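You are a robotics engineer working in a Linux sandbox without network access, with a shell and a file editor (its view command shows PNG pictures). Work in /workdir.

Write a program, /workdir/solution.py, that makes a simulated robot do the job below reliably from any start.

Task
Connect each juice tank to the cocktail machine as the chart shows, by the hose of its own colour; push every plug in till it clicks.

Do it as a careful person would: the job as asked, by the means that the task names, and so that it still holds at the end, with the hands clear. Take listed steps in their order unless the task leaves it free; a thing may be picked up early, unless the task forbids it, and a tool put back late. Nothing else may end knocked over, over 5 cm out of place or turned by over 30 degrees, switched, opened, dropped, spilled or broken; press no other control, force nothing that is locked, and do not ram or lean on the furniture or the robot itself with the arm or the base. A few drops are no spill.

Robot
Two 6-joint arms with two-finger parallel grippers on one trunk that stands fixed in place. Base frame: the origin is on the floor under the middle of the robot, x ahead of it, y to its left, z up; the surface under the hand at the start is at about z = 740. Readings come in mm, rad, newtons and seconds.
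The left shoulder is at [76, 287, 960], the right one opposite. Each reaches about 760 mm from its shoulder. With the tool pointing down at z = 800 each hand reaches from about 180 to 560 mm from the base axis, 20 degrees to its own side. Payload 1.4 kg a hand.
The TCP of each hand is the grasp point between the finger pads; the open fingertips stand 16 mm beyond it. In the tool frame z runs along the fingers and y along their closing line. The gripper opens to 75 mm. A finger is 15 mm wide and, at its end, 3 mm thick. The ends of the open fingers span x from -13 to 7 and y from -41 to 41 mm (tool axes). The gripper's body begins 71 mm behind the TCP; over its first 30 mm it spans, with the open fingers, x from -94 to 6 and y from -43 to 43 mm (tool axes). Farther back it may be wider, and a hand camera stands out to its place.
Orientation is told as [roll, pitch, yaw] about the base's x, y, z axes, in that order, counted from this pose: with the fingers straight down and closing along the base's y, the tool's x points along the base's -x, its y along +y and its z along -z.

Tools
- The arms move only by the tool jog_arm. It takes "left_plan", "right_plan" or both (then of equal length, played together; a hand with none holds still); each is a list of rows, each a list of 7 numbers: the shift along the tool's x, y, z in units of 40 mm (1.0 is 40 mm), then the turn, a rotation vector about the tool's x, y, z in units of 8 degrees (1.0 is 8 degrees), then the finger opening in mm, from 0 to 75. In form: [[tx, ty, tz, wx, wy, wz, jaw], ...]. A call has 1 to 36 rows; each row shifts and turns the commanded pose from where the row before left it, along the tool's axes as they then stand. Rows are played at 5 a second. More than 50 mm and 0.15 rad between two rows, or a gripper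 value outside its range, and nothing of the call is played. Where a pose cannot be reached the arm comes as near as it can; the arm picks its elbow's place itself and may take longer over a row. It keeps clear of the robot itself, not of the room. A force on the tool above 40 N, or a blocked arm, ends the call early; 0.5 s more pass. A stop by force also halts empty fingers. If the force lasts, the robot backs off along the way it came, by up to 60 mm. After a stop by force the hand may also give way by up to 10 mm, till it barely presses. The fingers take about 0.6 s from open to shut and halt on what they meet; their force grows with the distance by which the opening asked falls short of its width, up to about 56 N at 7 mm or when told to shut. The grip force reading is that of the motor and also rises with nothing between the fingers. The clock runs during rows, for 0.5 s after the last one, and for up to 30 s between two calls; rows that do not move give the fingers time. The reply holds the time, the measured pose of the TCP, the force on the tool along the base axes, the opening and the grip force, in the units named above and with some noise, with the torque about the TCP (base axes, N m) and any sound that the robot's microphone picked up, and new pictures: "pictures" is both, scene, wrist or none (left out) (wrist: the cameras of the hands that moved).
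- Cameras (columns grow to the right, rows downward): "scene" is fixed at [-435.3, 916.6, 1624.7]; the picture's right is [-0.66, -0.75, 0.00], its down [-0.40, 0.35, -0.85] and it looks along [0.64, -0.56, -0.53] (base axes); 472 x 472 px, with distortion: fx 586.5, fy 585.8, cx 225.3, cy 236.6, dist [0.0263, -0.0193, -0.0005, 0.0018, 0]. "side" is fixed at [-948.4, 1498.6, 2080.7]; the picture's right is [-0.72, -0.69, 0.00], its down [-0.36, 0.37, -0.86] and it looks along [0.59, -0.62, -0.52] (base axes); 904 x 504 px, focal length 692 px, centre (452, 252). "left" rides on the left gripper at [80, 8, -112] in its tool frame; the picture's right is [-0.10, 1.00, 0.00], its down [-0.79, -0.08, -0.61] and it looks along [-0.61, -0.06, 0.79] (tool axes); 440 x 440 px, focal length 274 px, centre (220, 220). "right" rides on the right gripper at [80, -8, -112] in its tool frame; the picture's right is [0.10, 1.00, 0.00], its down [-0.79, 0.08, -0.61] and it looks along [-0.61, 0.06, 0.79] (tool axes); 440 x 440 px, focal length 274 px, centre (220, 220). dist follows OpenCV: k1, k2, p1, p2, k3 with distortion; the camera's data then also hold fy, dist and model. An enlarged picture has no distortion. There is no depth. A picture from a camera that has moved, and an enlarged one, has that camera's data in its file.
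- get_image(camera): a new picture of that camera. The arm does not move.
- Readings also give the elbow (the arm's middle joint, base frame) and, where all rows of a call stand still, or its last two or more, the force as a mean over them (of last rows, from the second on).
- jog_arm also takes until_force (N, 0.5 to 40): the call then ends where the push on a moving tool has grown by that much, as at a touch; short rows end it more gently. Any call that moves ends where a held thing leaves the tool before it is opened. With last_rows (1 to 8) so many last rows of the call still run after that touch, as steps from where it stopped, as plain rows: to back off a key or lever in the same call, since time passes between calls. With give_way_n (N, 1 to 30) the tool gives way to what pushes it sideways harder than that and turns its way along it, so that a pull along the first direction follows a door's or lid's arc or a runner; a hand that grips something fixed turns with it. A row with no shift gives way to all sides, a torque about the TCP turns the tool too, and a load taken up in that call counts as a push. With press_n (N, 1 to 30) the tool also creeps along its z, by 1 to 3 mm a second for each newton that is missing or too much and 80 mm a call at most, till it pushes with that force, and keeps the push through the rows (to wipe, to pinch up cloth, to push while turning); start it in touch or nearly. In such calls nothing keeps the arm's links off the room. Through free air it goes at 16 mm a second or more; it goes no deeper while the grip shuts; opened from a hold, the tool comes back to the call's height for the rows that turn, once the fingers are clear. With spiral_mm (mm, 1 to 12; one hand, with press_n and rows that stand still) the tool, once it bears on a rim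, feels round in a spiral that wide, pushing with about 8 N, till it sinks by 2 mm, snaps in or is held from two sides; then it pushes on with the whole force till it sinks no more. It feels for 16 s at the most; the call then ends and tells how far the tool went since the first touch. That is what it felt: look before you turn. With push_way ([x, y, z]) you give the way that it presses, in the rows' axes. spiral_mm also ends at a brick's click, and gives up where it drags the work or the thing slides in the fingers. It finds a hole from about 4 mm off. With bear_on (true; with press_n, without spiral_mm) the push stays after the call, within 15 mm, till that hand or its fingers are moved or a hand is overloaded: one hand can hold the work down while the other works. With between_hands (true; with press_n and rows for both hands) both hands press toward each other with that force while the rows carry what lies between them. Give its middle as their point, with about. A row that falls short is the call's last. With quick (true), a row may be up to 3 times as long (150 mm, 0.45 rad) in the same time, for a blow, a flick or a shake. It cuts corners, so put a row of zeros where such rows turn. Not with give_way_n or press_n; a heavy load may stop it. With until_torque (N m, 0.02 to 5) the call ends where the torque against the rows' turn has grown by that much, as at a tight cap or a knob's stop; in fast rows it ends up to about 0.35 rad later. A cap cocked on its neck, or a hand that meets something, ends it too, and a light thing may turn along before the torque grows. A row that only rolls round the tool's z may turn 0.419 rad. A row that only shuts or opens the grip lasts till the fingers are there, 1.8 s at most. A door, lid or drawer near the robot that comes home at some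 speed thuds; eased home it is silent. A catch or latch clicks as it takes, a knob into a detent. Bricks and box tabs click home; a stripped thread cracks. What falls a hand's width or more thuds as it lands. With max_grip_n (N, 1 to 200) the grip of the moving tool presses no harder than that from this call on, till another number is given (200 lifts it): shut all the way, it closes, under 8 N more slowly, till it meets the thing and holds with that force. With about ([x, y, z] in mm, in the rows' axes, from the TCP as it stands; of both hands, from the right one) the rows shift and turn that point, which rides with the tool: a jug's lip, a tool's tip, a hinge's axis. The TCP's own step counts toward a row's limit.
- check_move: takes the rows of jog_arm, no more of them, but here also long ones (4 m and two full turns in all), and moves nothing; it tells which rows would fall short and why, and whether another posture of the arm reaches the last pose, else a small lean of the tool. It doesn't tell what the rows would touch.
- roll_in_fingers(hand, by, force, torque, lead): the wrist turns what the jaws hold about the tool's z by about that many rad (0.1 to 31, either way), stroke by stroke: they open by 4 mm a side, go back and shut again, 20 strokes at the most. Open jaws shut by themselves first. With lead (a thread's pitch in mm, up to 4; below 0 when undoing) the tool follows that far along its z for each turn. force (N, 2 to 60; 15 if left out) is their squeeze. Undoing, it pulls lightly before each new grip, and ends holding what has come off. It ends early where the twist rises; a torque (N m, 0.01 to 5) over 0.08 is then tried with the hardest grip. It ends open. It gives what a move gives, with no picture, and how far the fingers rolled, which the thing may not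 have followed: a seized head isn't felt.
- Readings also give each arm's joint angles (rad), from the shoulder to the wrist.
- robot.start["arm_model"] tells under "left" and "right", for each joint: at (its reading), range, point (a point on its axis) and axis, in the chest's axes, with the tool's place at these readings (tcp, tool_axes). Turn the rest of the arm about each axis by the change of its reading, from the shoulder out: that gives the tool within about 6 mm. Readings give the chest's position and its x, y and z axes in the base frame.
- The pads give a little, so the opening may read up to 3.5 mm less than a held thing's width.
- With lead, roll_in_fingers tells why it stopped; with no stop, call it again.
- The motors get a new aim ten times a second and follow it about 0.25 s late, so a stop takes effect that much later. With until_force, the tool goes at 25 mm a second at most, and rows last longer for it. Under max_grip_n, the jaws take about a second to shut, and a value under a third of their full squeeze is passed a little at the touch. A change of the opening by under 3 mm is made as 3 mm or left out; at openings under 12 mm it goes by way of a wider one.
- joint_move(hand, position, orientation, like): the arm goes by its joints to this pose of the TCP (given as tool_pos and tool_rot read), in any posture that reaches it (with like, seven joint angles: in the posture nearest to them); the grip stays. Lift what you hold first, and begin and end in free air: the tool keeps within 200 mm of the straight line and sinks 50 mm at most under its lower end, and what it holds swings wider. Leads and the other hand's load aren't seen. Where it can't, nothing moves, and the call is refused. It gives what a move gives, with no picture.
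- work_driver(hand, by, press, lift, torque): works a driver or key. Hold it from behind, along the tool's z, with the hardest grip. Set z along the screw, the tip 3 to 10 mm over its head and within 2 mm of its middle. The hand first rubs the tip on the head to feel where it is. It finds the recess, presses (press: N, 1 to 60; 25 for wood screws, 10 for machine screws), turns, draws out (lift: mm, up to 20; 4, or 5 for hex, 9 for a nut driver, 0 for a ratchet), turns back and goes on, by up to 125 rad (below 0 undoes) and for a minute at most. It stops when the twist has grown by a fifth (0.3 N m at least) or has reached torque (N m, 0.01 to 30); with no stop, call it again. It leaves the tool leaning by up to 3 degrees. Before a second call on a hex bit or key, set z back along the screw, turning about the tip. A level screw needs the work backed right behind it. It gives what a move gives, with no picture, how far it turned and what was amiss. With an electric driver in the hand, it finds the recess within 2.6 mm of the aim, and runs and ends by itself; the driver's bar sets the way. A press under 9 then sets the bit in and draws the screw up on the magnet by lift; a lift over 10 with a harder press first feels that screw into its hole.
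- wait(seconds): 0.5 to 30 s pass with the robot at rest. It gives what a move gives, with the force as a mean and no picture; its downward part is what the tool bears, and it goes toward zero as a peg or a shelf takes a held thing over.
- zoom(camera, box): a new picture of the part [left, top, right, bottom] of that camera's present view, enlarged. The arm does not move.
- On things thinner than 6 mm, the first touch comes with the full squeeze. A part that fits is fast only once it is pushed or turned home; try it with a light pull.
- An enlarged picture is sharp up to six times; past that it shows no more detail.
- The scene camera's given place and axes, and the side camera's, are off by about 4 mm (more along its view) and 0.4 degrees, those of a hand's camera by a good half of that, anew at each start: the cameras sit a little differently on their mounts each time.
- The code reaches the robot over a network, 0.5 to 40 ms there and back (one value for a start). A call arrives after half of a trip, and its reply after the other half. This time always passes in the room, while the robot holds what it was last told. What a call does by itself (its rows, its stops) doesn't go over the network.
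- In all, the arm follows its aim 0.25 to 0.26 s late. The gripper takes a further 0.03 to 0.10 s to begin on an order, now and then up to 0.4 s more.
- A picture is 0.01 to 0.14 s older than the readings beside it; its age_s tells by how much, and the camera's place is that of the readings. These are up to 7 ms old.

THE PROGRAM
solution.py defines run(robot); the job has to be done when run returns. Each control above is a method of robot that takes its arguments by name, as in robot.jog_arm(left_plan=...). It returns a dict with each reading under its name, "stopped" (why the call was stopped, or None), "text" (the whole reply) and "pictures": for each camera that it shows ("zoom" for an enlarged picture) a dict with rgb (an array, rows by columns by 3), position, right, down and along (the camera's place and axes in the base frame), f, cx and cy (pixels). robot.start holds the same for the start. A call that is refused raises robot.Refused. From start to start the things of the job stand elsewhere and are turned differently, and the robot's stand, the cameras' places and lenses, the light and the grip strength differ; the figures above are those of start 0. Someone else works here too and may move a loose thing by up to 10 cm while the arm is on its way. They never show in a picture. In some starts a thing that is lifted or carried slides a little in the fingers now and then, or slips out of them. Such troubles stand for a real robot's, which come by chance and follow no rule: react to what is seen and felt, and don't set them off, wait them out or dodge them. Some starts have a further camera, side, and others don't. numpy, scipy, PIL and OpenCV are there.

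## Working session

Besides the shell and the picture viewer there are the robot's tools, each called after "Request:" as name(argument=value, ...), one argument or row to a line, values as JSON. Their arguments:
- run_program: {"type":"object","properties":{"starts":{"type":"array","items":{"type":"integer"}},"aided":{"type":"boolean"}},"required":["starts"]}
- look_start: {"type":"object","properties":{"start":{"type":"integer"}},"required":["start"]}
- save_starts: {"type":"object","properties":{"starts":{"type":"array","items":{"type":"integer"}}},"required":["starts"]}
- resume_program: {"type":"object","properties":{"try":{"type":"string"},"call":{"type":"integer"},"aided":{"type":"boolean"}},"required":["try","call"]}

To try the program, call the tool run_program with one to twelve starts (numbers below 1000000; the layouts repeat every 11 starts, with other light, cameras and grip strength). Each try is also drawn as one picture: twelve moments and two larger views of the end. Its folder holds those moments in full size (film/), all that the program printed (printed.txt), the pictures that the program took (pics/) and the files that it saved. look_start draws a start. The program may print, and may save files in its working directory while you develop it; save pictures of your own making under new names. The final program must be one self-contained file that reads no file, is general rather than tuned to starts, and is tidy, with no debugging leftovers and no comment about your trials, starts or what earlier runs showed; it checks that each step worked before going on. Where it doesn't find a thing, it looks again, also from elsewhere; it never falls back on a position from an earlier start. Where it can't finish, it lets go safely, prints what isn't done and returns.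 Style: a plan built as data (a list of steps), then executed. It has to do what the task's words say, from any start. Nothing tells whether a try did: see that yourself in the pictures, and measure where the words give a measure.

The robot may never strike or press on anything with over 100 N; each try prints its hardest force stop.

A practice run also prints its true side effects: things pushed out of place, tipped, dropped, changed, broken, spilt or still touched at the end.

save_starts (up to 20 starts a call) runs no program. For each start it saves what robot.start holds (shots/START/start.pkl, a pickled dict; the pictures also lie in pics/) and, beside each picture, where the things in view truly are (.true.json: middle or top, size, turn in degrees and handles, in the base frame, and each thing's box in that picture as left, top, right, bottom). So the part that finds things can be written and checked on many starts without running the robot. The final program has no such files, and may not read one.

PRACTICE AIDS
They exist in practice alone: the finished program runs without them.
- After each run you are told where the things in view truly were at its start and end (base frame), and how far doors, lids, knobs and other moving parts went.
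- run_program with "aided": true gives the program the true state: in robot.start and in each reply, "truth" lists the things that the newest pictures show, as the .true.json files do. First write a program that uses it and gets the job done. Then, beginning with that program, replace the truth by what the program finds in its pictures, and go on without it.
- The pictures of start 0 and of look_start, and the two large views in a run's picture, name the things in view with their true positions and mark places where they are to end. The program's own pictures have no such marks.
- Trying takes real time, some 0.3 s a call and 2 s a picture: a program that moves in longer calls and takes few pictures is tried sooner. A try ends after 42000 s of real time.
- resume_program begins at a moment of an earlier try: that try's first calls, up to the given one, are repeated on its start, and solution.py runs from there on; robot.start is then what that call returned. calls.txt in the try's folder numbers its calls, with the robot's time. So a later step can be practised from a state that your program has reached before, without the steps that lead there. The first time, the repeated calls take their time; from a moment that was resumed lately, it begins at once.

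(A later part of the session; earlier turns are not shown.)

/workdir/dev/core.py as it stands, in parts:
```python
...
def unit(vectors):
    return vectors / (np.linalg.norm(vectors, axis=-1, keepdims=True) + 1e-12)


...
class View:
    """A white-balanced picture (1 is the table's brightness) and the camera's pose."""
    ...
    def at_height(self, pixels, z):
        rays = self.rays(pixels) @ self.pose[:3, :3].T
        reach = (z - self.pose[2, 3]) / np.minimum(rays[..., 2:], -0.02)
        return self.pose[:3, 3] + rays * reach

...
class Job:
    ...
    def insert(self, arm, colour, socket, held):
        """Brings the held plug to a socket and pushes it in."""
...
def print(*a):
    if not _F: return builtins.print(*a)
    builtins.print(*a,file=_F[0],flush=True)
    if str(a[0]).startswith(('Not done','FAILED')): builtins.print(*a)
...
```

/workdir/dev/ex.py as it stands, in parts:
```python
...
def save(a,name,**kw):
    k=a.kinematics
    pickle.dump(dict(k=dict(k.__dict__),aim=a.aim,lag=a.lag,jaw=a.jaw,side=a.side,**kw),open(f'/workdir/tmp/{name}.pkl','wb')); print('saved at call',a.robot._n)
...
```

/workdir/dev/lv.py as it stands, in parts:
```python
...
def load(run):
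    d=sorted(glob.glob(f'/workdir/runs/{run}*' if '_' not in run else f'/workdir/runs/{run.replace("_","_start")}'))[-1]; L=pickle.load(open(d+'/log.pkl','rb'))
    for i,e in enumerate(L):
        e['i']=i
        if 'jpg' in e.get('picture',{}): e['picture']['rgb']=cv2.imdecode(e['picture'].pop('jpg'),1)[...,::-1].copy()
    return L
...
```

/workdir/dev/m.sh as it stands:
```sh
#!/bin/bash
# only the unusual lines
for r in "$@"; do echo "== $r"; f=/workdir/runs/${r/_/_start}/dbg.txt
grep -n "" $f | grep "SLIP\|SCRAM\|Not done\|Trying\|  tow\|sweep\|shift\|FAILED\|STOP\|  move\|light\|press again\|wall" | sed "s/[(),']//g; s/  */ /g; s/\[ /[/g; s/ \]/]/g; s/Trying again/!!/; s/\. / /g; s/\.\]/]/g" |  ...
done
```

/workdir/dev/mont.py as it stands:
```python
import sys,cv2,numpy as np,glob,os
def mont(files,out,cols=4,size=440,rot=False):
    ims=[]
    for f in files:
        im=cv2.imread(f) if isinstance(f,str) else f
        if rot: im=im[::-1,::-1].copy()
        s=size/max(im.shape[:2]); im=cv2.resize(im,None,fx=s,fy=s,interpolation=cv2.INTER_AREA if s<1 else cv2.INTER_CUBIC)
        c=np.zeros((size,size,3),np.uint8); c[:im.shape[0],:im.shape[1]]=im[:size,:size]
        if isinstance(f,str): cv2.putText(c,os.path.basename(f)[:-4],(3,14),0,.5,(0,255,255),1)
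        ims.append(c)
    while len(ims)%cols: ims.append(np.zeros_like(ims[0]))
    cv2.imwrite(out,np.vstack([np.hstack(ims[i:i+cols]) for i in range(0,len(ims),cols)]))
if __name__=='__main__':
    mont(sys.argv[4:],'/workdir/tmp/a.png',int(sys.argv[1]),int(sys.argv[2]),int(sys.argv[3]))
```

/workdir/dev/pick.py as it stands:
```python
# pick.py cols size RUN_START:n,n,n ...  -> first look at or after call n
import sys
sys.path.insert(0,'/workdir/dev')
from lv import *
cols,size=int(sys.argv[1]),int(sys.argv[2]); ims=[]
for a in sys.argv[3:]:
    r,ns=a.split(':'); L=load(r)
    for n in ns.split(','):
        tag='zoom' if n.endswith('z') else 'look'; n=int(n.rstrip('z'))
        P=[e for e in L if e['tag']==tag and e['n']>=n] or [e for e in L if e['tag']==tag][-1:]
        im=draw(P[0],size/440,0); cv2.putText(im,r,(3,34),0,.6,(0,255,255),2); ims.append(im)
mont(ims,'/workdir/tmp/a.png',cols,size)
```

```bash
cd /workdir; for s in 11 12 13 14 15 16 17 18 19 31 32; do echo -n "$s snaps $(grep -c snap runs/032_start$s/dbg.txt): "; dev/m.sh 032_$s | grep -v "shift\|SCRAM\|==" | sed 's/^\([0-9]*\): *move \(.\).*/m\2/; s/^\([0-9]*\): *sweep \(.\).*/sw\2/' | cut -c1-70 | tr '\n' '|'; echo; done
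```

```text
11 snaps 12: my|mb|mb|my|mo|mr|mr|176: SLIP at [-62 59 76]|178:!!: the red plug has slid in the fingers.|278: STOP stopped in row 5 left hand: the arm was blocked; the command|swb|423:wall 2903|
12 snaps 12: mp|mp|mb|mb|my|mo|my|mo|mo|mo|my|mo|mo|mo|my|mo|my|my|my|swb|544:wall 3841|
13 snaps 12: mb|my|mg|swb|swb|373:wall 2608|
14 snaps 12: mb|mp|mp|mb|mr|mr|216:!!: the fingers didnt get their hold.|224:!!: the fingers didnt get their hold.|227: tow red [-54 137] 28 -186+99j 42 72 0.73|268: STOP stopped in row 4 left hand: the arm was blocked; the command|swb|swb|417:wall 2999|
15 snaps 12: 17: STOP None chest axes: [[1.0 0.0 0.0] [0.0 1.0 0.0] [0.0 0.0 1.0]]|26: STOP None chest axes: [[1.0 0.0 0.0] [0.0 1.0 0.0] [0.0 0.0 1.0]]|mb|mp|mb|mp|my|my|mb|mo|128:!!: the orange plug lies out of reach.|mo|133:!!: the orange plug lies out of reach.|mo|138:!!: the orange plug lies out of reach.|mr|mo|mr|203: SLIP at [-80 106 33]|301: STOP stopped in row 4 left hand: the arm was blocked; the command|349: SLIP at [-67 -105 76]|351:!!: the blue plug has slid in the fingers.|swb|457:wall 3242|
16 snaps 12: mb|mb|mo|my|my|mp|267: SLIP at [-82 -62 33]|269:!!: the yellow plug has slid in the fingers.|326:!!: the purple plug isnt where it was seen.|330:!!: the purple plug isnt where it was seen.|swb|swb|404:wall 2670|
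17 snaps 12: mb|mb|my|my|130: SLIP at [-79 100 31]|swb|373:wall 2625|
18 snaps 12: mb|mp|mb|105: STOP stopped in row 4 left hand: the force on the tool passed its|308:!!: the purple plug has slid in the fingers.|swb|388:wall 2879|
19 snaps 12: mb|mb|mp|mb|mb|mp|mp|mp|mb|mb|mr|267:!!: the red plug has slid in the fingers.|swb|swb|443:wall 3202|
31 snaps 12: 40: STOP None chest axes: [[1.0 0.0 0.0] [0.0 1.0 0.0] [0.0 0.0 1.0]]|mb|mb|my|mb|my|mb|mr|mr|139: STOP None chest axes: [[1.0 0.0 0.0] [0.0 1.0 0.0] [0.0 0.0 1.0]]|mr|340: SLIP at [-54 -146 80]|342:!!: the purple plug has slid in the fingers.|swb|440:wall 2911|
32 snaps 12: 16: STOP None chest axes: [[1.0 0.0 0.0] [0.0 1.0 0.0] [0.0 0.0 1.0]]|mp|mp|mb|mb|mo|my|my|405:wall 2715|
```

```bash
cd /workdir && cat src/02_geom.py src/03_view.py src/04_machine.py src/06_chart.py
```

```text
# ---------------------------------------------------------------- geometry

def frame(position=(0, 0, 0), axes=None):
    matrix = np.eye(4)
    matrix[:3, 3] = position
    if axes is not None:
        matrix[:3, :3] = axes
    return matrix


def turn(vector):
    return cv2.Rodrigues(np.asarray(vector, float))[0]


def twist(step):
    """The frame of a shift (step[:3]) and a rotation vector (step[3:])."""
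    return frame(step[:3], turn(step[3:]))


def untwist(matrix):
    return np.r_[matrix[:3, 3], Rotation.from_matrix(matrix[:3, :3]).as_rotvec()]


def between(a, b):
    """The twist that leads from frame a to frame b, in a's axes."""
    return untwist(np.linalg.inv(a) @ b)


def carry(matrix, points):
    return np.asarray(points) @ matrix[:3, :3].T + matrix[:3, 3]


def shifted(pose, x=0.0, y=0.0, z=0.0):
    return frame((x, y, z)) @ pose


def unit(vectors):
    return vectors / (np.linalg.norm(vectors, axis=-1, keepdims=True) + 1e-12)


def heading(yaw, rise=0.0):
    """Axes whose x is turned left by yaw and raised by rise (degrees)."""
    return turn([0, 0, np.radians(yaw)]) @ turn([0, -np.radians(rise), 0])


def yaw_of(pose):
    return np.degrees(np.arctan2(pose[1, 0], pose[0, 0]))


def hand_pose(position, yaw, pitch):
    """The tool with its fingers swung forward from straight down by pitch, then turned by yaw."""
    return frame(position, heading(yaw, pitch) @ TOOL_DOWN)


def hand_angles(pose):
    """The yaw and pitch of a pose of the tool."""
    return np.degrees([np.arctan2(-pose[0, 1], pose[1, 1]), np.arctan2(-pose[2, 0], -pose[2, 2])])


def spread(shift, degrees):
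    """A covariance of twists from their standard deviations."""
    return np.diag(np.r_[np.ones(3) * shift, np.radians(np.ones(3) * degrees)] ** 2)


def slopes(function, x, step=1e-5):
    value = function(x)
    return value, np.stack([(function(x + d) - value) / step for d in np.eye(len(x)) * step], -1)


# ---------------------------------------------------------------- pictures

def sample(image, pixels):
    flat = np.asarray(pixels, np.float32).reshape(-1, 2)
    padded = np.pad(flat, ((0, -len(flat) % 64 + 64), (0, 0))).reshape(-1, 64, 2)
    values = cv2.remap(image, padded, None, cv2.INTER_LINEAR, borderMode=cv2.BORDER_REPLICATE)
    return values.ravel()[:len(flat)].reshape(np.shape(pixels)[:-1])


def grey_point(rgb):
    """The picture's own colour for grey things."""
    pixels = rgb[::3, ::3].reshape(-1, 3).astype(np.float32)
    top = pixels.max(1)
    plain = pixels[(top - pixels.min(1) < 0.27 * top) & (top < 250)]
    return np.median(plain[plain.max(1) >= np.percentile(plain.max(1), 50)], axis=0)


class View:
    """A white-balanced picture (1 is the table's brightness) and the camera's pose."""

    def __init__(self, picture, white=None, pose=None):
        self.white = grey_point(picture["rgb"]) if white is None else white
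        rgb = (picture["rgb"] / self.white).astype(np.float32)
        self.raw = picture["rgb"]  # DBG
        self.grey = rgb.min(2)
        self.chroma = rgb.max(2) - self.grey
        hsv = cv2.cvtColor(rgb, cv2.COLOR_RGB2HSV)
        self.hue = hsv[..., 0]
        self.coloured = (hsv[..., 1] > 0.42) & (self.chroma > 0.14)
        self.layers = {"grey": self.grey, "chroma": self.chroma}
        self.f = picture["f"]
        self.centre = np.array([picture["cx"], picture["cy"]]) - 0.5
        self.size = np.array(rgb.shape[1::-1])
        self.hidden = np.zeros(rgb.shape[:2], np.float32)
        self.pose = pose

    def layer(self, name):
        """How strongly each pixel shows this: "grey", "chroma" or the name of a colour."""
        if name not in self.layers:
            self.layers[name] = self.chroma * np.exp(-(self.hue_gap(name) / 18) ** 4)
        return self.layers[name]

    def hue_gap(self, colour):
        return np.abs((self.hue - HUES[colour] + 180) % 360 - 180)

    def mask(self, colour):
        return self.coloured & (self.hue_gap(colour) < 13 + 7 * (HUES[colour] in range(90, 300)))

    def pixels(self, points):
        """Where points, given in the camera's axes, appear."""
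        return self.f * points[..., :2] / np.maximum(points[..., 2:], 5.0) + self.centre

    def project(self, points):
        return self.pixels(carry(np.linalg.inv(self.pose), points))

    def rays(self, pixels):
        flat = (np.asarray(pixels) - self.centre) / self.f
        return unit(np.concatenate([flat, np.ones_like(flat[..., :1])], -1))

    def at_height(self, pixels, z):
        rays = self.rays(pixels) @ self.pose[:3, :3].T
        reach = (z - self.pose[2, 3]) / np.minimum(rays[..., 2:], -0.02)
        return self.pose[:3, 3] + rays * reach

    def shows(self, pixels, margin=3):
        inside = ((pixels > margin) & (pixels < self.size - 1 - margin)).all(-1)
        return inside & (sample(self.hidden, pixels) < 0.5)

    def hide(self, corners):
        """Marks the convex thing with these corners (camera axes) as blocking the view."""
        hull = cv2.convexHull(self.pixels(corners).clip(-9000, 9000).astype(np.int32))
        cv2.fillConvexPoly(self.hidden, hull, 1.0)

    def edges(self, name, pixels, normals, reach):
        """Along each normal: the offset of the steepest fall of a layer, and its height."""
        steps = np.arange(-reach - 1, reach + 1.01, 0.5)
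        profile = sample(self.layer(name), pixels[:, None] + steps[:, None] * normals[:, None])
        fall, steps = profile[:, :-4] - profile[:, 4:], steps[2:-2]
        best = (fall * (1 - 0.4 * (steps / reach) ** 2)).argmax(1)
        height = fall[np.arange(len(best)), best]
        near = np.abs(steps - steps[best, None]) < 1.6
        weight = np.clip(fall - 0.5 * height[:, None], 0, None) * near
        return (weight @ steps) / (weight.sum(1) + 1e-9), height


def fit_outline(view, place, outline, covariance, reaches, start=None, noise=0.5):
    """Moves a model till its outline lies on the picture's edges.

    place(x) is the model's frame in the camera's axes, with x scattered about zero by covariance.
    outline(eye) gives points, tangents, the side on which the layer falls, and the layers' names.
    Returns x, the information that the picture gave about it, which points show and which fit.
    """
    prior = np.linalg.inv(covariance)
    x = np.zeros(len(prior)) if start is None else np.array(start, float)
    for reach in reaches:
        model = place(x)
        points, tangents, sides, names = outline(np.linalg.inv(model)[:3, 3])
        pixels, ahead, aside = (view.pixels(carry(model, points + 0.1 * d))
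                                for d in (0, tangents, sides))
        normals = unit((ahead - pixels) @ [[0, -1], [1, 0]])
        normals *= np.sign(((aside - pixels) * normals).sum(1))[:, None]
        shown = view.shows(pixels) & (carry(model, points)[:, 2] > 30)
        offsets, heights = np.zeros((2, len(points)))
        for name in set(names[shown]):
            part = shown & (names == name)
            offsets[part], heights[part] = view.edges(name, pixels[part], normals[part], reach)
        found = heights > 0.07
        targets = pixels + offsets[:, None] * normals
        gaps, jacobian = slopes(
            lambda y: ((view.pixels(carry(place(y), points)) - targets) * normals).sum(1), x)
        step = np.zeros(len(x))
        for slack in np.geomspace(reach / 2, max(reach / 8, noise), 6):
            left = gaps + jacobian @ step
            weight = found / (1 + (left / slack) ** 2) ** 2 / (2 * noise) ** 2
            information = jacobian.T @ (jacobian * weight[:, None])
            step = -np.linalg.solve(information + prior, jacobian.T @ (weight * gaps) + prior @ x)
        x = x + step
    fits = found & (np.abs(gaps + jacobian @ step) < 2 * noise)
    view.marks = getattr(view, "marks", []) + [(view.pixels(carry(place(x), points))[shown], fits[shown])]  # DBG
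    return x, information, shown, fits


# ---------------------------------------------------------------- the machine's front

def circle(count):
    """Unit vectors all round the x axis."""
    angles = np.linspace(0, 2 * np.pi, count, endpoint=False)
    return np.c_[np.zeros(count), np.cos(angles), np.sin(angles)]


def front_outline(_eye):
    """The rings round the sockets and the rim of the light panel."""
    points, sides, names = [], [], []
    for socket, radius, port in zip(SOCKETS, RING_RADIUS, IS_PORT):
        points += list(socket + radius * circle(24))
        sides += list(-circle(24) if port else circle(24))
        names += ["grey" if port else "chroma"] * 24
    for y in np.linspace(-125, 125, 30):
        points += [(0, y, PANEL_TOP), (0, y, PANEL_BOTTOM)]
        sides += [(0, 0, 1), (0, 0, -1)]
    for z in np.linspace(15, 68, 8):
        points += [(0, PANEL_HALF, z), (0, -PANEL_HALF, z)]
        sides += [(0, 1, 0), (0, -1, 0)]
    names += ["grey"] * (len(points) - len(names))
    return np.array(points), np.cross([1, 0, 0], sides), np.array(sides), np.array(names)


def oval_blobs(mask):
    """The middles and axes of the parts of a mask whose outer rim is an ellipse."""
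    contours, links = cv2.findContours(mask.astype(np.uint8), cv2.RETR_CCOMP, cv2.CHAIN_APPROX_NONE)
    for contour, link in zip(contours, links[0] if contours else []):
        if link[3] >= 0 or not 18 <= len(contour) <= 200:
            continue
        middle, (a, b), angle = cv2.fitEllipseDirect(contour)
        if min(a, b) < max(5, 0.35 * max(a, b)):
            continue
        axes = turn([0, 0, np.radians(angle)])[:2, :2] * [a / 2, b / 2]
        radii = np.linalg.norm((contour[:, 0] - middle) @ np.linalg.inv(axes).T, axis=1)
        if np.abs(radii - 1).max() * min(a, b) / 2 < 1.4:
            yield np.array(middle), axes


def find_rings(view):
    """Things that look like a socket's ring, as (pixel, radius in pixels, whether a port's)."""
    rings, around = [], circle(8)[:, 1:]
    for middle, axes in oval_blobs(view.coloured):
        band = np.median(sample(view.chroma, middle + 0.7 * around @ axes.T))
        if sample(view.chroma, middle[None])[0] < 0.5 * band:
            rings.append((middle, np.linalg.norm(axes, 2), False))
    panel = cv2.morphologyEx(cv2.blur(view.grey, (3, 3)), cv2.MORPH_CLOSE, np.ones((41, 41)))
    for middle, axes in oval_blobs((view.grey < 0.66 * panel) & ~view.coloured):
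        if sample(view.chroma, middle + 1.3 * around @ axes.T).max() < 0.3:
            rings.append((middle, np.linalg.norm(axes, 2), True))
    return rings


def match_rings(view, place, covariance):
    """The correction x of a rough camera pose under which most rings lie on sockets, or None."""
    rings = find_rings(view)
    sizes = view.f * RING_RADIUS / np.maximum(carry(place(np.zeros(6)), SOCKETS)[:, 2], 5.0)
    pairs = [(r, s) for r, (_, radius, port) in enumerate(rings) for s in range(12)
             if port == IS_PORT[s] and 0.6 < radius / sizes[s] < 1.5]
    prior, results = np.linalg.inv(covariance), []
    for seed in pairs:
        matched, x = [seed], np.zeros(6)
        while True:
            seen, sockets = np.array([rings[r][0] for r, _ in matched]), [s for _, s in matched]
            for _ in range(2):
                pixels, jacobian = slopes(lambda y: view.pixels(carry(place(y), SOCKETS)), x)
                rows = jacobian[sockets].reshape(-1, 6)
                left = np.linalg.inv(prior + rows.T @ rows)
                step = left @ (rows.T @ (seen - pixels[sockets]).ravel() - prior @ x)
                x, pixels = x + step, pixels + jacobian @ step
            gates = np.linalg.inv(jacobian @ left @ jacobian.transpose(0, 2, 1) + np.eye(2))
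            options = [((rings[r][0] - pixels[s]) @ gates[s] @ (rings[r][0] - pixels[s]), r, s)
                       for r, s in pairs if all(r != a and s != b for a, b in matched)]
            if not options or min(options)[0] > 12 or x @ prior @ x > 40:
                break
            matched.append(min(options)[1:])
        if len(matched) >= 5 and len({IS_PORT[s] for s in sockets}) == 2:
            results.append((len(matched) - x @ prior @ x / 10, x))
    return max(results, key=lambda result: result[0])[1] if results else None


def locate(view, covariance):
    """Corrects view.pose by the machine's front; returns the information gained, or None."""
    guess = view.pose

    def place(x):
        return np.linalg.inv(guess @ twist(x))

    rough = np.sqrt(covariance[:3, :3].trace()) > 9
    start = match_rings(view, place, covariance) if rough else np.zeros(6)
    if start is None:
        return None
    x, information, shown, fits = fit_outline(view, place, front_outline, covariance,
                                              (7, 4, 2.5, 2), start)
    if fits.sum() < max(18, 0.3 * shown.sum()):
        return None
    view.pose = guess @ twist(x)
    return information


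# ---------------------------------------------------------------- the chart

def grid(columns, rows):
    return np.stack(np.meshgrid(np.linspace(*columns, 40), np.linspace(*rows, 48)), -1)


def figure(view, pixels):
    """The dark figure in the middle of a grid of pixels, as a vector for comparing."""
    patch = sample(view.grey, pixels)
    ink = patch <= (patch.min() + np.percentile(patch, 75)) / 2
    _, labels, boxes, _ = cv2.connectedComponentsWithStats(ink.astype(np.uint8))
    middle = labels[12:-12, 10:-10].ravel()
    label = np.bincount(middle, middle > 0).argmax()
    x, y, width, height = boxes[label, :4]
    shape = (labels == label)[y:y + height, x:x + width].astype(np.float32)
    shape = cv2.GaussianBlur(cv2.resize(shape, (16, 24), interpolation=cv2.INTER_AREA), (0, 0), 1)
    return unit((shape - shape.mean()).ravel())


def port_figures(views):
    """The figure over each port, blended from the views that show it."""
    figures = np.zeros((6, 16 * 24))
    for port, y in enumerate(SOCKET_Y[IS_PORT]):
        cell = np.insert(grid((y + 13, y - 13), (PANEL_TOP - 1, SOCKET_Z + 12)), 0, 0.0, -1)
        for view in views:
            pixels = view.project(cell)
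            if view.shows(pixels).all():
                area = np.linalg.det([pixels[0, -1] - pixels[0, 0], pixels[-1, 0] - pixels[0, 0]])
                figures[port] += area ** 2 * figure(view, pixels)
    return unit(figures)


def tank_sockets(views):
    """The socket of each colour's tank, by the colour of its ring."""
    tanks, shares = np.flatnonzero(~IS_PORT), np.zeros((len(HUES), 6))
    for view in views:
        pixels = view.project(SOCKETS[tanks, None] + 9 * circle(12))
        for row, colour in enumerate(HUES):
            seen = sample(view.mask(colour).astype(np.float32), pixels) * view.shows(pixels)
            shares[row] = np.maximum(shares[row], seen.mean(1))
    rows, columns = linear_sum_assignment(-shares)
    print("  tanks", shares[rows, columns])  # DBG
    if np.sort(shares[rows, columns])[1] < 0.3:
        raise Trouble("the tanks' colours aren't clear")
    return dict(zip(HUES, tanks[columns].tolist()))


def find_bar(view, colour):
    """The left and right end of the chart's bar of this colour, in pixels, or None."""
    mask = cv2.morphologyEx(view.mask(colour).astype(np.uint8), cv2.MORPH_CLOSE, np.ones((3, 5)))
    _, labels, boxes, _ = cv2.connectedComponentsWithStats(mask)
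    for label in np.argsort(-boxes[:, cv2.CC_STAT_WIDTH]):
        left, _, width, height, _ = boxes[label]
        if not (35 < width < 200 and height < 0.45 * width):
            continue
        pixels = np.argwhere(labels == label)[:, ::-1]
        share = (pixels[:, 0] - left) / width
        ends = np.array([pixels[share < 0.12].mean(0), pixels[share > 0.87].mean(0)])
        if sample(view.grey, ends.mean(0) + np.outer([1, -1], [0, 0.11 * width])).min() > 0.7:
            return ends[np.argsort(-view.rays(ends) @ view.pose[1, :3])]
    return None


def chart_ports(view, figures):
    """The socket of the port that the chart gives for each colour, or None if it can't be read."""
    bars = {colour: find_bar(view, colour) for colour in HUES}
    if any(bar is None for bar in bars.values()):
        return None
    colours = sorted(bars, key=lambda colour: -view.rays(bars[colour][1]) @ view.pose[2, :3])
    places = np.array([(end, row) for row in range(6) for end in (0, 1)], float)
    warp = cv2.findHomography(places, np.vstack([bars[colour] for colour in colours]))[0]
    cells = [cv2.perspectiveTransform(grid((1.12, 1.52), (row - 0.6, row + 0.6)), warp)
             for row in range(6)]
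    likeness = np.array([figure(view, cell) for cell in cells]) @ figures.T
    rows, ports = linear_sum_assignment(-likeness)
    print("  chart", colours, ports + 1, likeness[rows, ports], np.sort(likeness, 1)[:, -2])  # DBG
    if (likeness.argmax(1) == ports).sum() < 5 or np.sort(likeness[rows, ports])[1] < 0.6:
        return None
    return dict(zip(colours, np.flatnonzero(IS_PORT)[ports].tolist()))
```

```bash
cd /workdir && sed -n '124,128p;139,143p' runs/032_start15/dbg.txt | cut -c1-190; echo; sed -n '322,336p' runs/032_start16/dbg.txt | cut -c1-170; echo; sed -n '208,216p' runs/032_start14/dbg.txt | cut -c1-170; echo; sed -n '299,308p' runs/032_start18/dbg.txt | cut -c1-150; echo; sed -n '259,267p' runs/032_start19/dbg.txt | cut -c1-150
```

```text
  survey 280 [('o', 72, 137, 223), ('r', 133, 196, 223), ('g', 323, 379, 0)]
  move orange 203 [-131.+137.j  -50.+101.j]
  scan 104 True [('r', -84, 197, 10, 1.0), ('r', -71, 134, 9, 1.0), ('o', -131, 138, -3, 1.0), ('o', -136, 73, -7, 1.0), ('y', -74, -73, 0, 1.0), ('y', -73, -128, 2, 0.8)]
  shift orange [-131.  138.] -3 to [-50. 101.]
Trying again: the orange plug lies out of reach.
  survey 280 [('o', 72, 137, 222), ('r', 134, 197, 223), ('g', 323, 379, 0)]
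  move red 48 [-84.+197.j -70.+249.j]
  scan 165 True [('g', -86, 323, -20, 1.0), ('r', -84, 197, 9, 1.0), ('r', -71, 134, 10, 1.0), ('o', -136, 72, -7, 1.0), ('o', -131, 138, -2, 1.0)]
  shift red [-84. 197.] 9 to [-70. 249.]
  hover [-84.98 196.58   9.  ] 10 1 0.88 True -2.0 46.0 0.0 -0.0 27.0 0.0 0.0

STEP connect ['purple', 11] call 864
  scan -350 True [('b', -68, -193, -32, 1.0), ('p', -71, -238, -33, 0.7)]
  scan -238 True [('b', -68, -194, -33, 1.0), ('p', -71, -238, -38, 0.7)]
  hover [ -70.66 -237.54    8.49] -38 0 0.27 True -2.0 46.0 0.0 -0.0 27.0 0.0 1.0
Trying again: the purple plug isn't where it was seen.
  scan -350 True [('b', -68, -193, -32, 1.0), ('p', -71, -236, -28, 0.6)]
  scan -238 True [('b', -68, -194, -33, 0.9), ('p', -68, -239, -40, 0.7)]
  hover [ -68.83 -238.63    8.25] -40 0 0.09 True -2.0 46.0 0.0 -0.0 27.0 0.0 1.0
Trying again: the purple plug isn't where it was seen.
  scan -350 True [('b', -68, -193, -32, 1.0), ('p', -71, -238, -34, 0.8)]
  scan -238 True [('b', -67, -194, -33, 1.0), ('p', -71, -237, -38, 0.7)]
  hover [ -70.26 -237.24    8.48] -35 0 0.42 True -2.0 46.0 0.0 -0.0 27.0 0.0 1.0
  down n904 [ -82.8 -231.9   15.7] p45 F [-2.  1.  5.] o 27.0 [-3.4 -0.9 -0.8]
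  shut n905 [ -81.5 -232.    15.9] p45 F [-1.  1.  3.] o 15.4
  lifted n906 [ -80.8 -231.4   34.9] p45 F [-0. -0. -2.] o 15.4

  gap 0 0.78 [ 0.48 -0.55  0.05] 0.9 True
STEP connect ['red', 1] call 567
  scan 270 True [('r', -65, 143, 31, 1.0), ('o', -66, 79, 29, 1.0)]
  scan 143 True [('r', -65, 143, 31, 1.0), ('o', -66, 79, 30, 1.0), ('y', -90, -70, 12, 0.7)]
  shift red [-65. 143.] 31 to [-80. 173.]
  hover [-65.34 143.     8.75] 31 1 0.76 True -2.0 32.0 0.0 -0.0 27.0 0.0 17.0
  down n587 [-66.3 136.3  28.6] p33 F [-3.  2.  9.] o 27.3 [ 6.9 -2.1 10.9]
  shut n588 [-58.  130.1  32.1] p35 F [-3.  1.  8.] o 0.0
Trying again: the fingers didn't get their hold.

  scan -350 True [('b', -71, -194, -36, 1.0), ('p', -74, -241, -34, 1.0)]
  scan -241 True [('b', -71, -195, -34, 1.0), ('p', -74, -242, -36, 0.9)]
  hover [ -73.65 -241.8     9.05] -36 0 0.91 True -2.0 46.0 0.0 -0.0 27.0 0.0 0.0
  down n833 [ -84.8 -236.6   16.6] p46 F [0. 1. 1.] o 27.6 [-2.2 -1.3  0.1]
  shut n834 [ -84.3 -236.4   16.8] p46 F [-0.  1.  2.] o 15.1
  lifted n835 [ -87.8 -237.5   32.2] p46 F [-0. -0. -2.] o 15.1
  held [-0.09 -0.55  0.04 -0.67 -0.03] 0.53 True [-3.42 -0.85 45.1 ]
  lifted n840 [ -66.6 -309.7   73.4] p46 F [ 1.  1. -2.] o 15.1
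  laid n841 [ -96.8 -242.8   17.6] p45 F [0. 1. 3.] o 15.1
Trying again: the purple plug has slid in the fingers.

  down n700 [-80.  143.2  20.3] p47 F [-1.  0.  6.] o 27.3 [ 5.8 -4.   4.1]
  down n701 [-79.9 143.6  18.2] p48 F [ 0. -0.  5.] o 27.3 [ 6.2 -3.6  2.1]
  down n702 [-80.1 143.8  17. ] p49 F [ 1. -1.  5.] o 27.5 [ 6.2 -3.4  1.1]
  shut n703 [-81.  144.5  16.8] p49 F [ 1. -1.  6.] o 15.7
  lifted n704 [-84.1 149.1  32.4] p49 F [ 0.  0. -2.] o 15.7
  held [ -1.16   0.55   2.47 -12.74   0.31] 0.73 True [ 0.45 -3.06 37.21]
  lifted n709 [-62.  229.4  78.2] p50 F [ 0. -1. -2.] o 15.7
  laid n710 [-92.2 176.2  18.1] p50 F [ 0. -1.  2.] o 15.7
Trying again: the red plug has slid in the fingers.
```

```bash
cd /workdir && python3 dev/pick.py 3 420 032_16:876,887,907z 032_18:828,837z 032_19:706z; cat dev/lv.py | head -30; cat > dev/fits.py <<'EOF'
import glob,re,sys,numpy as np
from collections import defaultdict
D=defaultdict(list)
for f in sum([glob.glob(f'/workdir/runs/{r}_start*/dbg.txt') for r in sys.argv[1:]],[]):
    c=None
    for l in open(f):
        m=re.match(r"STEP connect \['(\w+)'",l)
        if m: c=m[1]
        elif l.startswith('STEP'): c=None
        if not c: continue
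        t=l.split(']')[1].split() if ']' in l else []
        k=f.split('/')[-2].replace('start','')
        if l.startswith('  hover'): D['hover',c].append((float(t[2]),k))
        if l.startswith('  held'): D['held',c].append((float(t[0]),k))
        if l.startswith('  gap'): D['gapfit',c].append((float(t[0]),k)); D['share',c].append((float(l.split()[2]),k))
for k in sorted(D): v=sorted(D[k]); print(k,len(v),np.median([a for a,_ in v]),' '.join(f'{a}:{b}' for a,b in v[:5]))
EOF
python3 dev/fits.py 026 027 032
```

```text
import sys,pickle,glob,cv2,numpy as np
sys.path.insert(0,'/workdir/dev')
from mont import mont
def load(run):
    d=sorted(glob.glob(f'/workdir/runs/{run}*' if '_' not in run else f'/workdir/runs/{run.replace("_","_start")}'))[-1]; L=pickle.load(open(d+'/log.pkl','rb'))
    for i,e in enumerate(L):
        e['i']=i
        if 'jpg' in e.get('picture',{}): e['picture']['rgb']=cv2.imdecode(e['picture'].pop('jpg'),1)[...,::-1].copy()
    return L
def draw(e,scale=1,marks=True):
    im=e['picture']['rgb'][...,::-1].copy(); im=cv2.resize(im,None,fx=scale,fy=scale,interpolation=cv2.INTER_CUBIC)
    if marks:
        if 'hidden' in e and marks>1:
            h=np.unpackbits(e['hidden']).reshape(e['picture']['rgb'].shape[:2]); h=cv2.resize(h,im.shape[1::-1],interpolation=0)
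            cv2.drawContours(im,cv2.findContours(h,1,1)[0],-1,(255,0,255),1)
        for px,ok in e.get('marks',[]):
            for (x,y),o in zip(px,ok): cv2.circle(im,(int((x+.5)*scale*16-8),int((y+.5)*scale*16-8)),12,(255,255,0) if o else (255,0,255),-1,cv2.LINE_AA,4)
    im=im[::-1,::-1].copy(); cv2.putText(im,f"{e.get('i','')} {e['tag']} n{e.get('n')}",(3,14),0,.5,(0,255,255),1)
    return im
if __name__=='__main__':
    L=load(sys.argv[1])
    for i,e in enumerate(L): e['i']=i
    P=[e for e in L if 'picture' in e]
    cols,size,marks=map(int,sys.argv[2:5])
    sel=eval(sys.argv[5]) if len(sys.argv)>5 else P
    if isinstance(sel[0],int): sel=[L[i] for i in sel]
    mont([draw(e,size/440,marks) for e in sel],'/workdir/tmp/a.png',cols,size)
('gapfit', 'blue') 128 1.0 0.75:026_116 0.75:032_14 0.8:026_111 0.8:027_5 0.85:026_114
('gapfit', 'green') 130 0.95 0.65:026_115 0.7:026_119 0.7:027_0 0.7:032_17 0.75:026_112
('gapfit', 'orange') 130 1.0 0.75:032_11 0.8:027_5 0.8:027_6 0.8:032_17 0.85:026_110
('gapfit', 'purple') 129 0.95 0.55:032_16 0.6:032_16 0.7:027_5 0.75:026_114 0.75:026_117
('gapfit', 'red') 130 1.0 0.75:027_1 0.8:026_111 0.8:027_1 0.8:032_11 0.85:026_112
('gapfit', 'yellow') 127 1.0 0.7:026_116 0.7:026_116 0.7:027_10 0.7:032_14 0.75:026_111
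('held', 'blue') 73 0.8 0.0:027_6 0.0:027_9 0.0:032_15 0.07:027_1 0.53:026_110
('held', 'green') 81 0.73 0.0:027_0 0.0:027_10 0.0:027_10 0.0:027_4 0.0:027_4
('held', 'orange') 77 0.8 0.0:027_3 0.0:027_5 0.0:027_7 0.2:027_5 0.6:026_114
('held', 'purple') 84 0.73 0.0:027_0 0.0:027_1 0.0:027_10 0.0:027_3 0.0:027_5
('held', 'red') 76 0.73 0.0:027_4 0.0:027_7 0.0:027_8 0.0:032_11 0.6:026_111
('held', 'yellow') 68 0.8 0.0:027_3 0.0:027_5 0.0:032_16 0.6:032_14 0.67:026_114
('hover', 'blue') 92 0.91 0.55:027_1 0.58:027_1 0.79:032_15 0.82:026_117 0.85:026_118
('hover', 'green') 78 0.85 0.58:027_2 0.61:027_2 0.64:027_2 0.73:027_4 0.79:026_118
('hover', 'orange') 73 0.91 0.82:026_114 0.82:027_4 0.82:027_8 0.82:032_13 0.82:032_19
('hover', 'purple') 76 0.85 0.09:032_16 0.27:032_16 0.42:032_16 0.73:032_13 0.76:027_1
('hover', 'red') 76 0.88 0.52:026_112 0.55:027_3 0.55:032_13 0.55:032_17 0.58:026_110
('hover', 'yellow') 82 0.88 0.48:027_3 0.55:027_3 0.58:027_5 0.67:027_3 0.67:027_5
('share', 'blue') 128 0.81 0.77:027_3 0.78:032_15 0.8:026_113 0.8:026_115 0.8:026_120
('share', 'green') 130 0.82 0.76:026_113 0.76:026_118 0.76:026_120 0.76:027_9 0.76:032_16
('share', 'orange') 130 0.87 0.81:026_110 0.81:026_111 0.81:026_112 0.81:026_113 0.81:026_114
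('share', 'purple') 129 0.81 0.76:026_110 0.76:026_112 0.76:026_114 0.76:026_118 0.76:027_5
('share', 'red') 130 0.88 0.76:032_11 0.76:032_17 0.77:027_4 0.79:026_117 0.79:027_8
('share', 'yellow') 127 0.89 0.81:026_110 0.81:026_112 0.81:026_114 0.81:026_117 0.81:027_1
```

View /workdir/tmp/a.png

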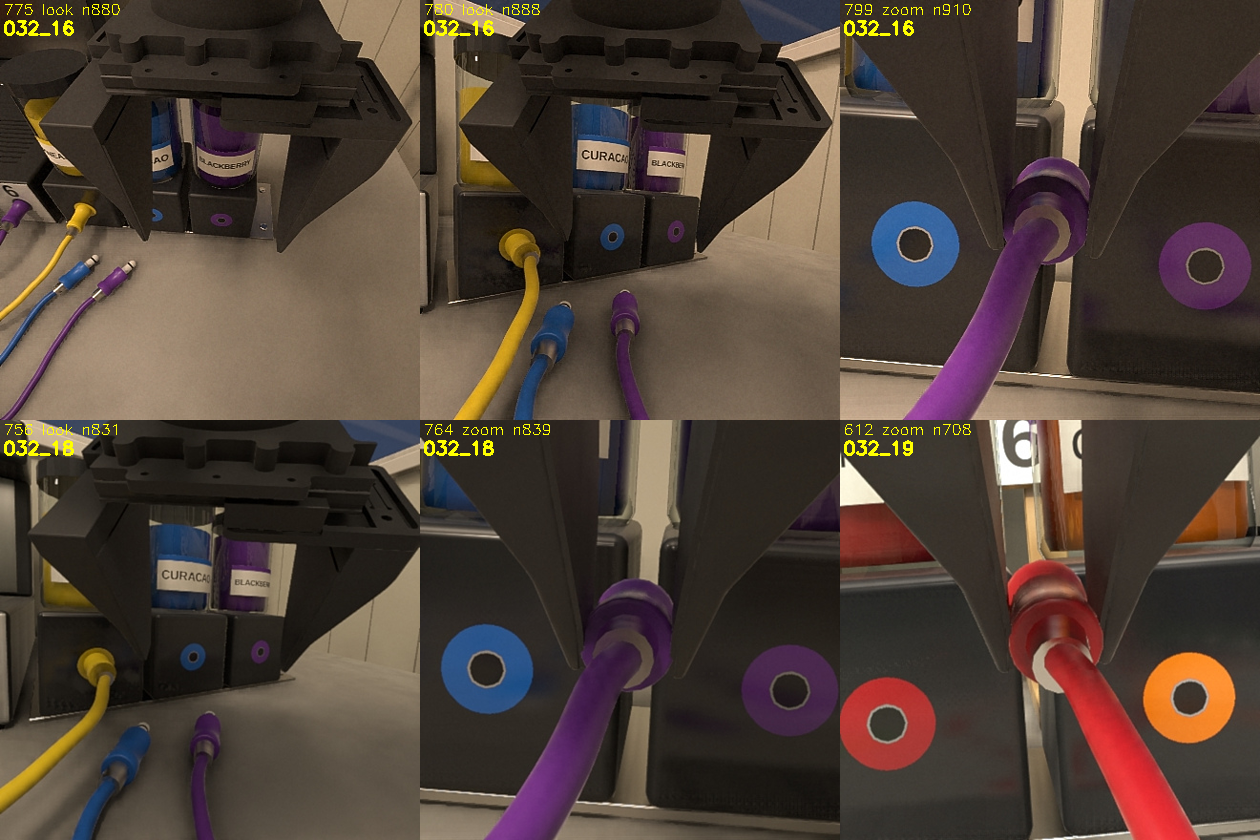

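```bash
cd /workdir && cat > dev/hues.py <<'EOF'
import sys,glob
sys.path.insert(0,'/workdir/dev')
from lv import load
from core import *
rows=[]; names=[]
for d in sorted(glob.glob('/workdir/runs/026_*')+glob.glob('/workdir/runs/027_*')+glob.glob('/workdir/runs/032_*')):
    r=d.split('/')[-1].replace('start',''); L=load(r)
    for side in ('left','right'):
        H=np.zeros(360)
        for e in [e for e in L if e['tag']=='look' and e['side']==side][::2]:
            v=View(e['picture'],e['white'],e['cam']); m=cv2.erode(v.coloured.astype(np.uint8),np.ones((3,3)))>0
            px=np.argwhere(m)[:,::-1]; P=v.at_height(px,8.5); ok=(P[:,0]<-5)&(np.abs(P[:,1])<500)&(P[:,0]>-300)
            H+=np.bincount(v.hue[m][ok].astype(int)%360,minlength=360)
        rows.append(np.roll(H,40)); names.append(r+side[0])
A=np.array(rows); np.save('/workdir/tmp/hues.npy',A)
im=cv2.applyColorMap((np.log1p(A/3)/np.log1p(A.max()/3)*255).astype(np.uint8),cv2.COLORMAP_INFERNO); im=cv2.resize(im,None,fx=3,fy=10,interpolation=0)
for h in range(-40,320,20): cv2.line(im,((h+40)*3,0),((h+40)*3,im.shape[0]),(90,90,90),1); cv2.putText(im,str(h),((h+40)*3,10),0,.4,(255,255,255),1)
for i,n in enumerate(names): cv2.putText(im,n,(570,i*10+9),0,.35,(255,255,255),1)
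cv2.imwrite('/workdir/tmp/a.png',im)
EOF
time python3 dev/hues.py
```

```text
real	1m1.929s
user	1m1.068s
sys	0m1.562s
```

View /workdir/tmp/a.png

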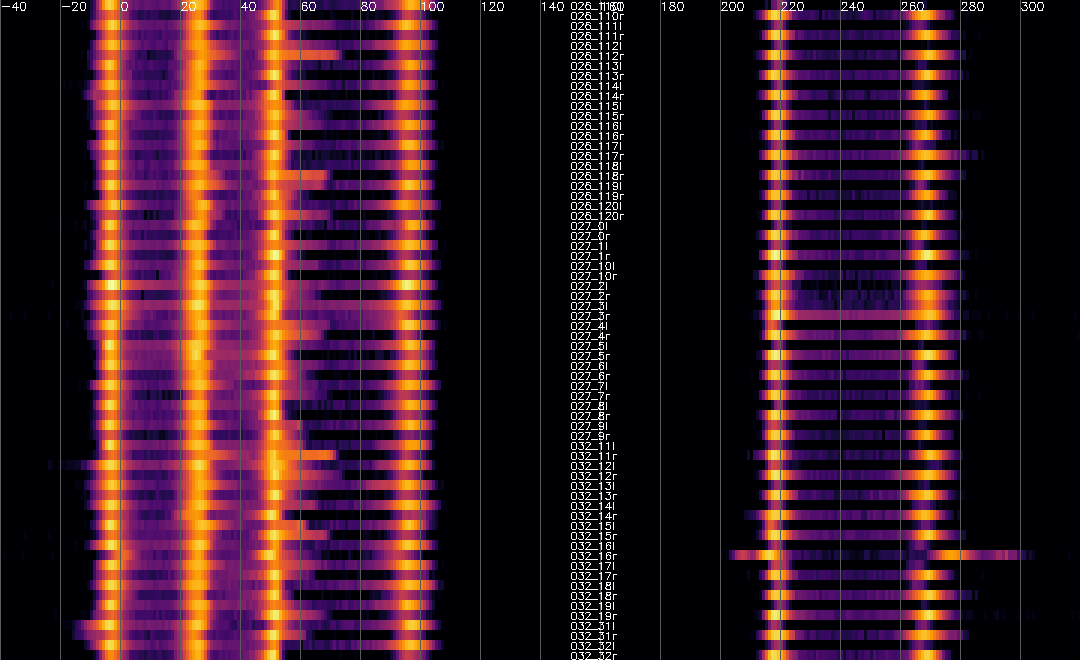

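```bash
cd /workdir && grep -h "^  held" runs/02[5-9]_*/dbg.txt runs/03*/dbg.txt | awk -F']' '{split($2,a," "); print a[1]}' | sort -n | uniq -c | tr '\n' ';' | sed 's/  */ /g'; echo; grep "^  held" runs/02[2-9]_*/dbg.txt runs/03*/dbg.txt | awk -F']' '{split($2,a," "); if (a[1]>0.1 && a[1]<0.58) print}' | sed 's/  */ /g; s/runs.//; s/.dbg.txt//' | cut -c1-120; cat > dev/t31.py <<'EOF'
import sys,glob
sys.path.insert(0,'/workdir/dev')
from lv import load
from core import *
def grey2(rgb):
    pixels = rgb[::3, ::3].reshape(-1, 3).astype(np.float32)
    pixels = pixels[(pixels.min(1) > 0) & (pixels.max(1) < 250)]
    balanced = pixels / np.median(unit(pixels), axis=0)
    plain = pixels[balanced.min(1) > 0.8 * balanced.max(1)]
    return np.median(plain[plain.max(1) >= np.median(plain.max(1))], axis=0)
for d in sorted(glob.glob('/workdir/runs/026_*')+glob.glob('/workdir/runs/032_*')):
    r=d.split('/')[-1].replace('start',''); L=load(r); o=r
    for side in ('left','right'):
        E=[e for e in L if e['tag']=='look' and e['side']==side]
        a=np.array([e['white'] for e in E]); b=np.array([grey2(e['picture']['rgb']) for e in E])
        sat=1-b.min(1)/b.max(1); q=b.sum(1)/a.sum(1)
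        o+=f' | {np.median(b,0).round().astype(int)} sat {sat.min():.2f}-{sat.max():.2f} ratio {q.min():.2f}-{q.max():.2f}'
    print(o)
EOF
python3 dev/t31.py
```

```text
 28 0.0; 1 0.07; 1 0.2; 1 0.27; 3 0.53; 19 0.6; 68 0.67; 132 0.73; 150 0.8; 87 0.87; 17 0.93;
024_start10: held [-0.2 -0.13 0.07 -0.83 0.34] 0.53 True [-2.87 -0.44 43.96]
024_start5: held [ 0.16 -0.5 0.54 2.22 -2.63] 0.53 True [ 1.77 -0.51 51.98]
024_start8: held [ 0.02 -0.39 -1.81 1.85 -1.6 ] 0.53 True [-0.92 2.07 51.21]
026_start110: held [ 0.09 1.17 -0.62 6.16 -0.48] 0.53 True [-2.59 -0.05 53.19]
027_start10: held [-0.25 -0.18 -0.04 -0.71 0.9 ] 0.53 True [-3.58 -1.04 45.09]
027_start2: held [ 0.08 0.05 0.47 -0.39 0.01] 0.27 True [-1.54 -0.03 45.77]
027_start5: held [-0.55 -1.27 -5.5 -0.96 0.28] 0.2 True [-0.89 4.84 45.39]
032_start18: held [-0.09 -0.55 0.04 -0.67 -0.03] 0.53 True [-3.42 -0.85 45.1 ]
026_110 | [137 131 119] sat 0.10-0.14 ratio 0.99-1.01 | [119 120 110] sat 0.06-0.11 ratio 1.00-1.01
026_111 | [158 143 118] sat 0.23-0.27 ratio 0.85-0.98 | [132 123 110] sat 0.17-0.20 ratio 0.94-1.00
026_112 | [160 145 120] sat 0.23-0.26 ratio 0.78-0.99 | [161 145 124] sat 0.22-0.24 ratio 0.91-0.99
026_113 | [146 142 129] sat 0.10-0.13 ratio 0.99-1.00 | [128 125 115] sat 0.10-0.13 ratio 0.98-1.01
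026_114 | [154 142 118] sat 0.21-0.25 ratio 0.81-1.00 | [121 115 103] sat 0.11-0.17 ratio 0.96-1.01
026_115 | [143 128 107] sat 0.21-0.26 ratio 0.78-0.98 | [146 132 112] sat 0.22-0.24 ratio 0.87-1.01
026_116 | [152 144 128] sat 0.13-0.19 ratio 0.96-1.00 | [126 120 106] sat 0.15-0.19 ratio 0.93-1.01
026_117 | [159 148 129] sat 0.16-0.21 ratio 0.94-1.00 | [131 127 113] sat 0.11-0.17 ratio 0.97-1.01
026_118 | [134 136 122] sat 0.08-0.12 ratio 0.99-1.01 | [158 147 126] sat 0.19-0.22 ratio 0.92-1.00
026_119 | [170 160 139] sat 0.16-0.20 ratio 0.88-1.00 | [140 131 120] sat 0.13-0.16 ratio 0.97-1.02
026_120 | [134 122 102] sat 0.20-0.25 ratio 0.82-0.99 | [148 138 119] sat 0.18-0.21 ratio 0.91-1.00
032_11 | [164 164 157] sat 0.03-0.07 ratio 1.00-1.02 | [169 156 141] sat 0.16-0.19 ratio 0.92-1.00
032_12 | [153 137 118] sat 0.20-0.27 ratio 0.88-1.00 | [155 138 119] sat 0.19-0.27 ratio 0.89-1.04
032_13 | [162 146 118] sat 0.25-0.29 ratio 0.88-1.40 | [124 116  96] sat 0.19-0.26 ratio 0.89-1.00
032_14 | [142 137 123] sat 0.12-0.15 ratio 0.96-1.01 | [115 121 112] sat 0.06-0.09 ratio 1.00-1.02
032_15 | [165 165 151] sat 0.07-0.11 ratio 0.99-1.04 | [157 148 128] sat 0.17-0.21 ratio 0.93-1.00
032_16 | [137 131 116] sat 0.13-0.17 ratio 0.95-1.00 | [140 119  97] sat 0.29-0.32 ratio 0.50-1.93
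032_17 | [157 144 122] sat 0.20-0.24 ratio 0.89-0.99 | [140 131 110] sat 0.20-0.23 ratio 0.90-0.99
032_18 | [133 126 111] sat 0.15-0.18 ratio 0.94-1.00 | [129 115  97] sat 0.24-0.27 ratio 0.86-1.08
032_19 | [158 150 132] sat 0.15-0.19 ratio 0.96-1.00 | [145 134 116] sat 0.19-0.22 ratio 0.93-1.00
032_31 | [148 141 133] sat 0.07-0.13 ratio 1.00-1.08 | [142 136 127] sat 0.07-0.14 ratio 0.97-1.03
032_32 | [129 126 114] sat 0.08-0.12 ratio 0.99-1.01 | [121 120 112] sat 0.06-0.10 ratio 1.00-1.01
```

Request:
save_starts(
  starts=[200,201,202,203,204,205,206,207,208,209,210,211,212,213,214,215,216,217,218,219],
)

```text
shots/200: start.pkl, pics/000_scene.true.json, pics/000_right.true.json, pics/000_left.true.json, pics/000_side.true.json
shots/201: start.pkl, pics/000_scene.true.json, pics/000_right.true.json, pics/000_left.true.json, pics/000_side.true.json
shots/202: start.pkl, pics/000_scene.true.json, pics/000_right.true.json, pics/000_left.true.json, pics/000_side.true.json
shots/203: start.pkl, pics/000_scene.true.json, pics/000_right.true.json, pics/000_left.true.json, pics/000_side.true.json
shots/204: start.pkl, pics/000_scene.true.json, pics/000_right.true.json, pics/000_left.true.json, pics/000_side.true.json
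shots/205: start.pkl, pics/000_scene.true.json, pics/000_right.true.json, pics/000_left.true.json, pics/000_side.true.json
shots/206: start.pkl, pics/000_scene.true.json, pics/000_right.true.json, pics/000_left.true.json, pics/000_side.true.json
shots/207: start.pkl, pics/000_scene.true.json, pics/000_right.true.json, pics/000_left.true.json, pics/000_side.true.json
shots/208: start.pkl, pics/000_scene.true.json, pics/000_right.true.json, pics/000_left.true.json, pics/000_side.true.json
shots/209: start.pkl, pics/000_scene.true.json, pics/000_right.true.json, pics/000_left.true.json, pics/000_side.true.json
shots/210: start.pkl, pics/000_scene.true.json, pics/000_right.true.json, pics/000_left.true.json, pics/000_side.true.json
shots/211: start.pkl, pics/000_scene.true.json, pics/000_right.true.json, pics/000_left.true.json, pics/000_side.true.json
shots/212: start.pkl, pics/000_scene.true.json, pics/000_right.true.json, pics/000_left.true.json, pics/000_side.true.json
shots/213: start.pkl, pics/000_scene.true.json, pics/000_right.true.json, pics/000_left.true.json, pics/000_side.true.json
shots/214: start.pkl, pics/000_scene.true.json, pics/000_right.true.json, pics/000_left.true.json, pics/000_side.true.json
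shots/215: start.pkl, pics/000_scene.true.json, pics/000_right.true.json, pics/000_left.true.json, pics/000_side.true.json
shots/216: start.pkl, pics/000_scene.true.json, pics/000_right.true.json, pics/000_left.true.json, pics/000_side.true.json
shots/217: start.pkl, pics/000_scene.true.json, pics/000_right.true.json, pics/000_left.true.json, pics/000_side.true.json
shots/218: start.pkl, pics/000_scene.true.json, pics/000_right.true.json, pics/000_left.true.json, pics/000_side.true.json
shots/219: start.pkl, pics/000_scene.true.json, pics/000_right.true.json, pics/000_left.true.json, pics/000_side.true.json
```

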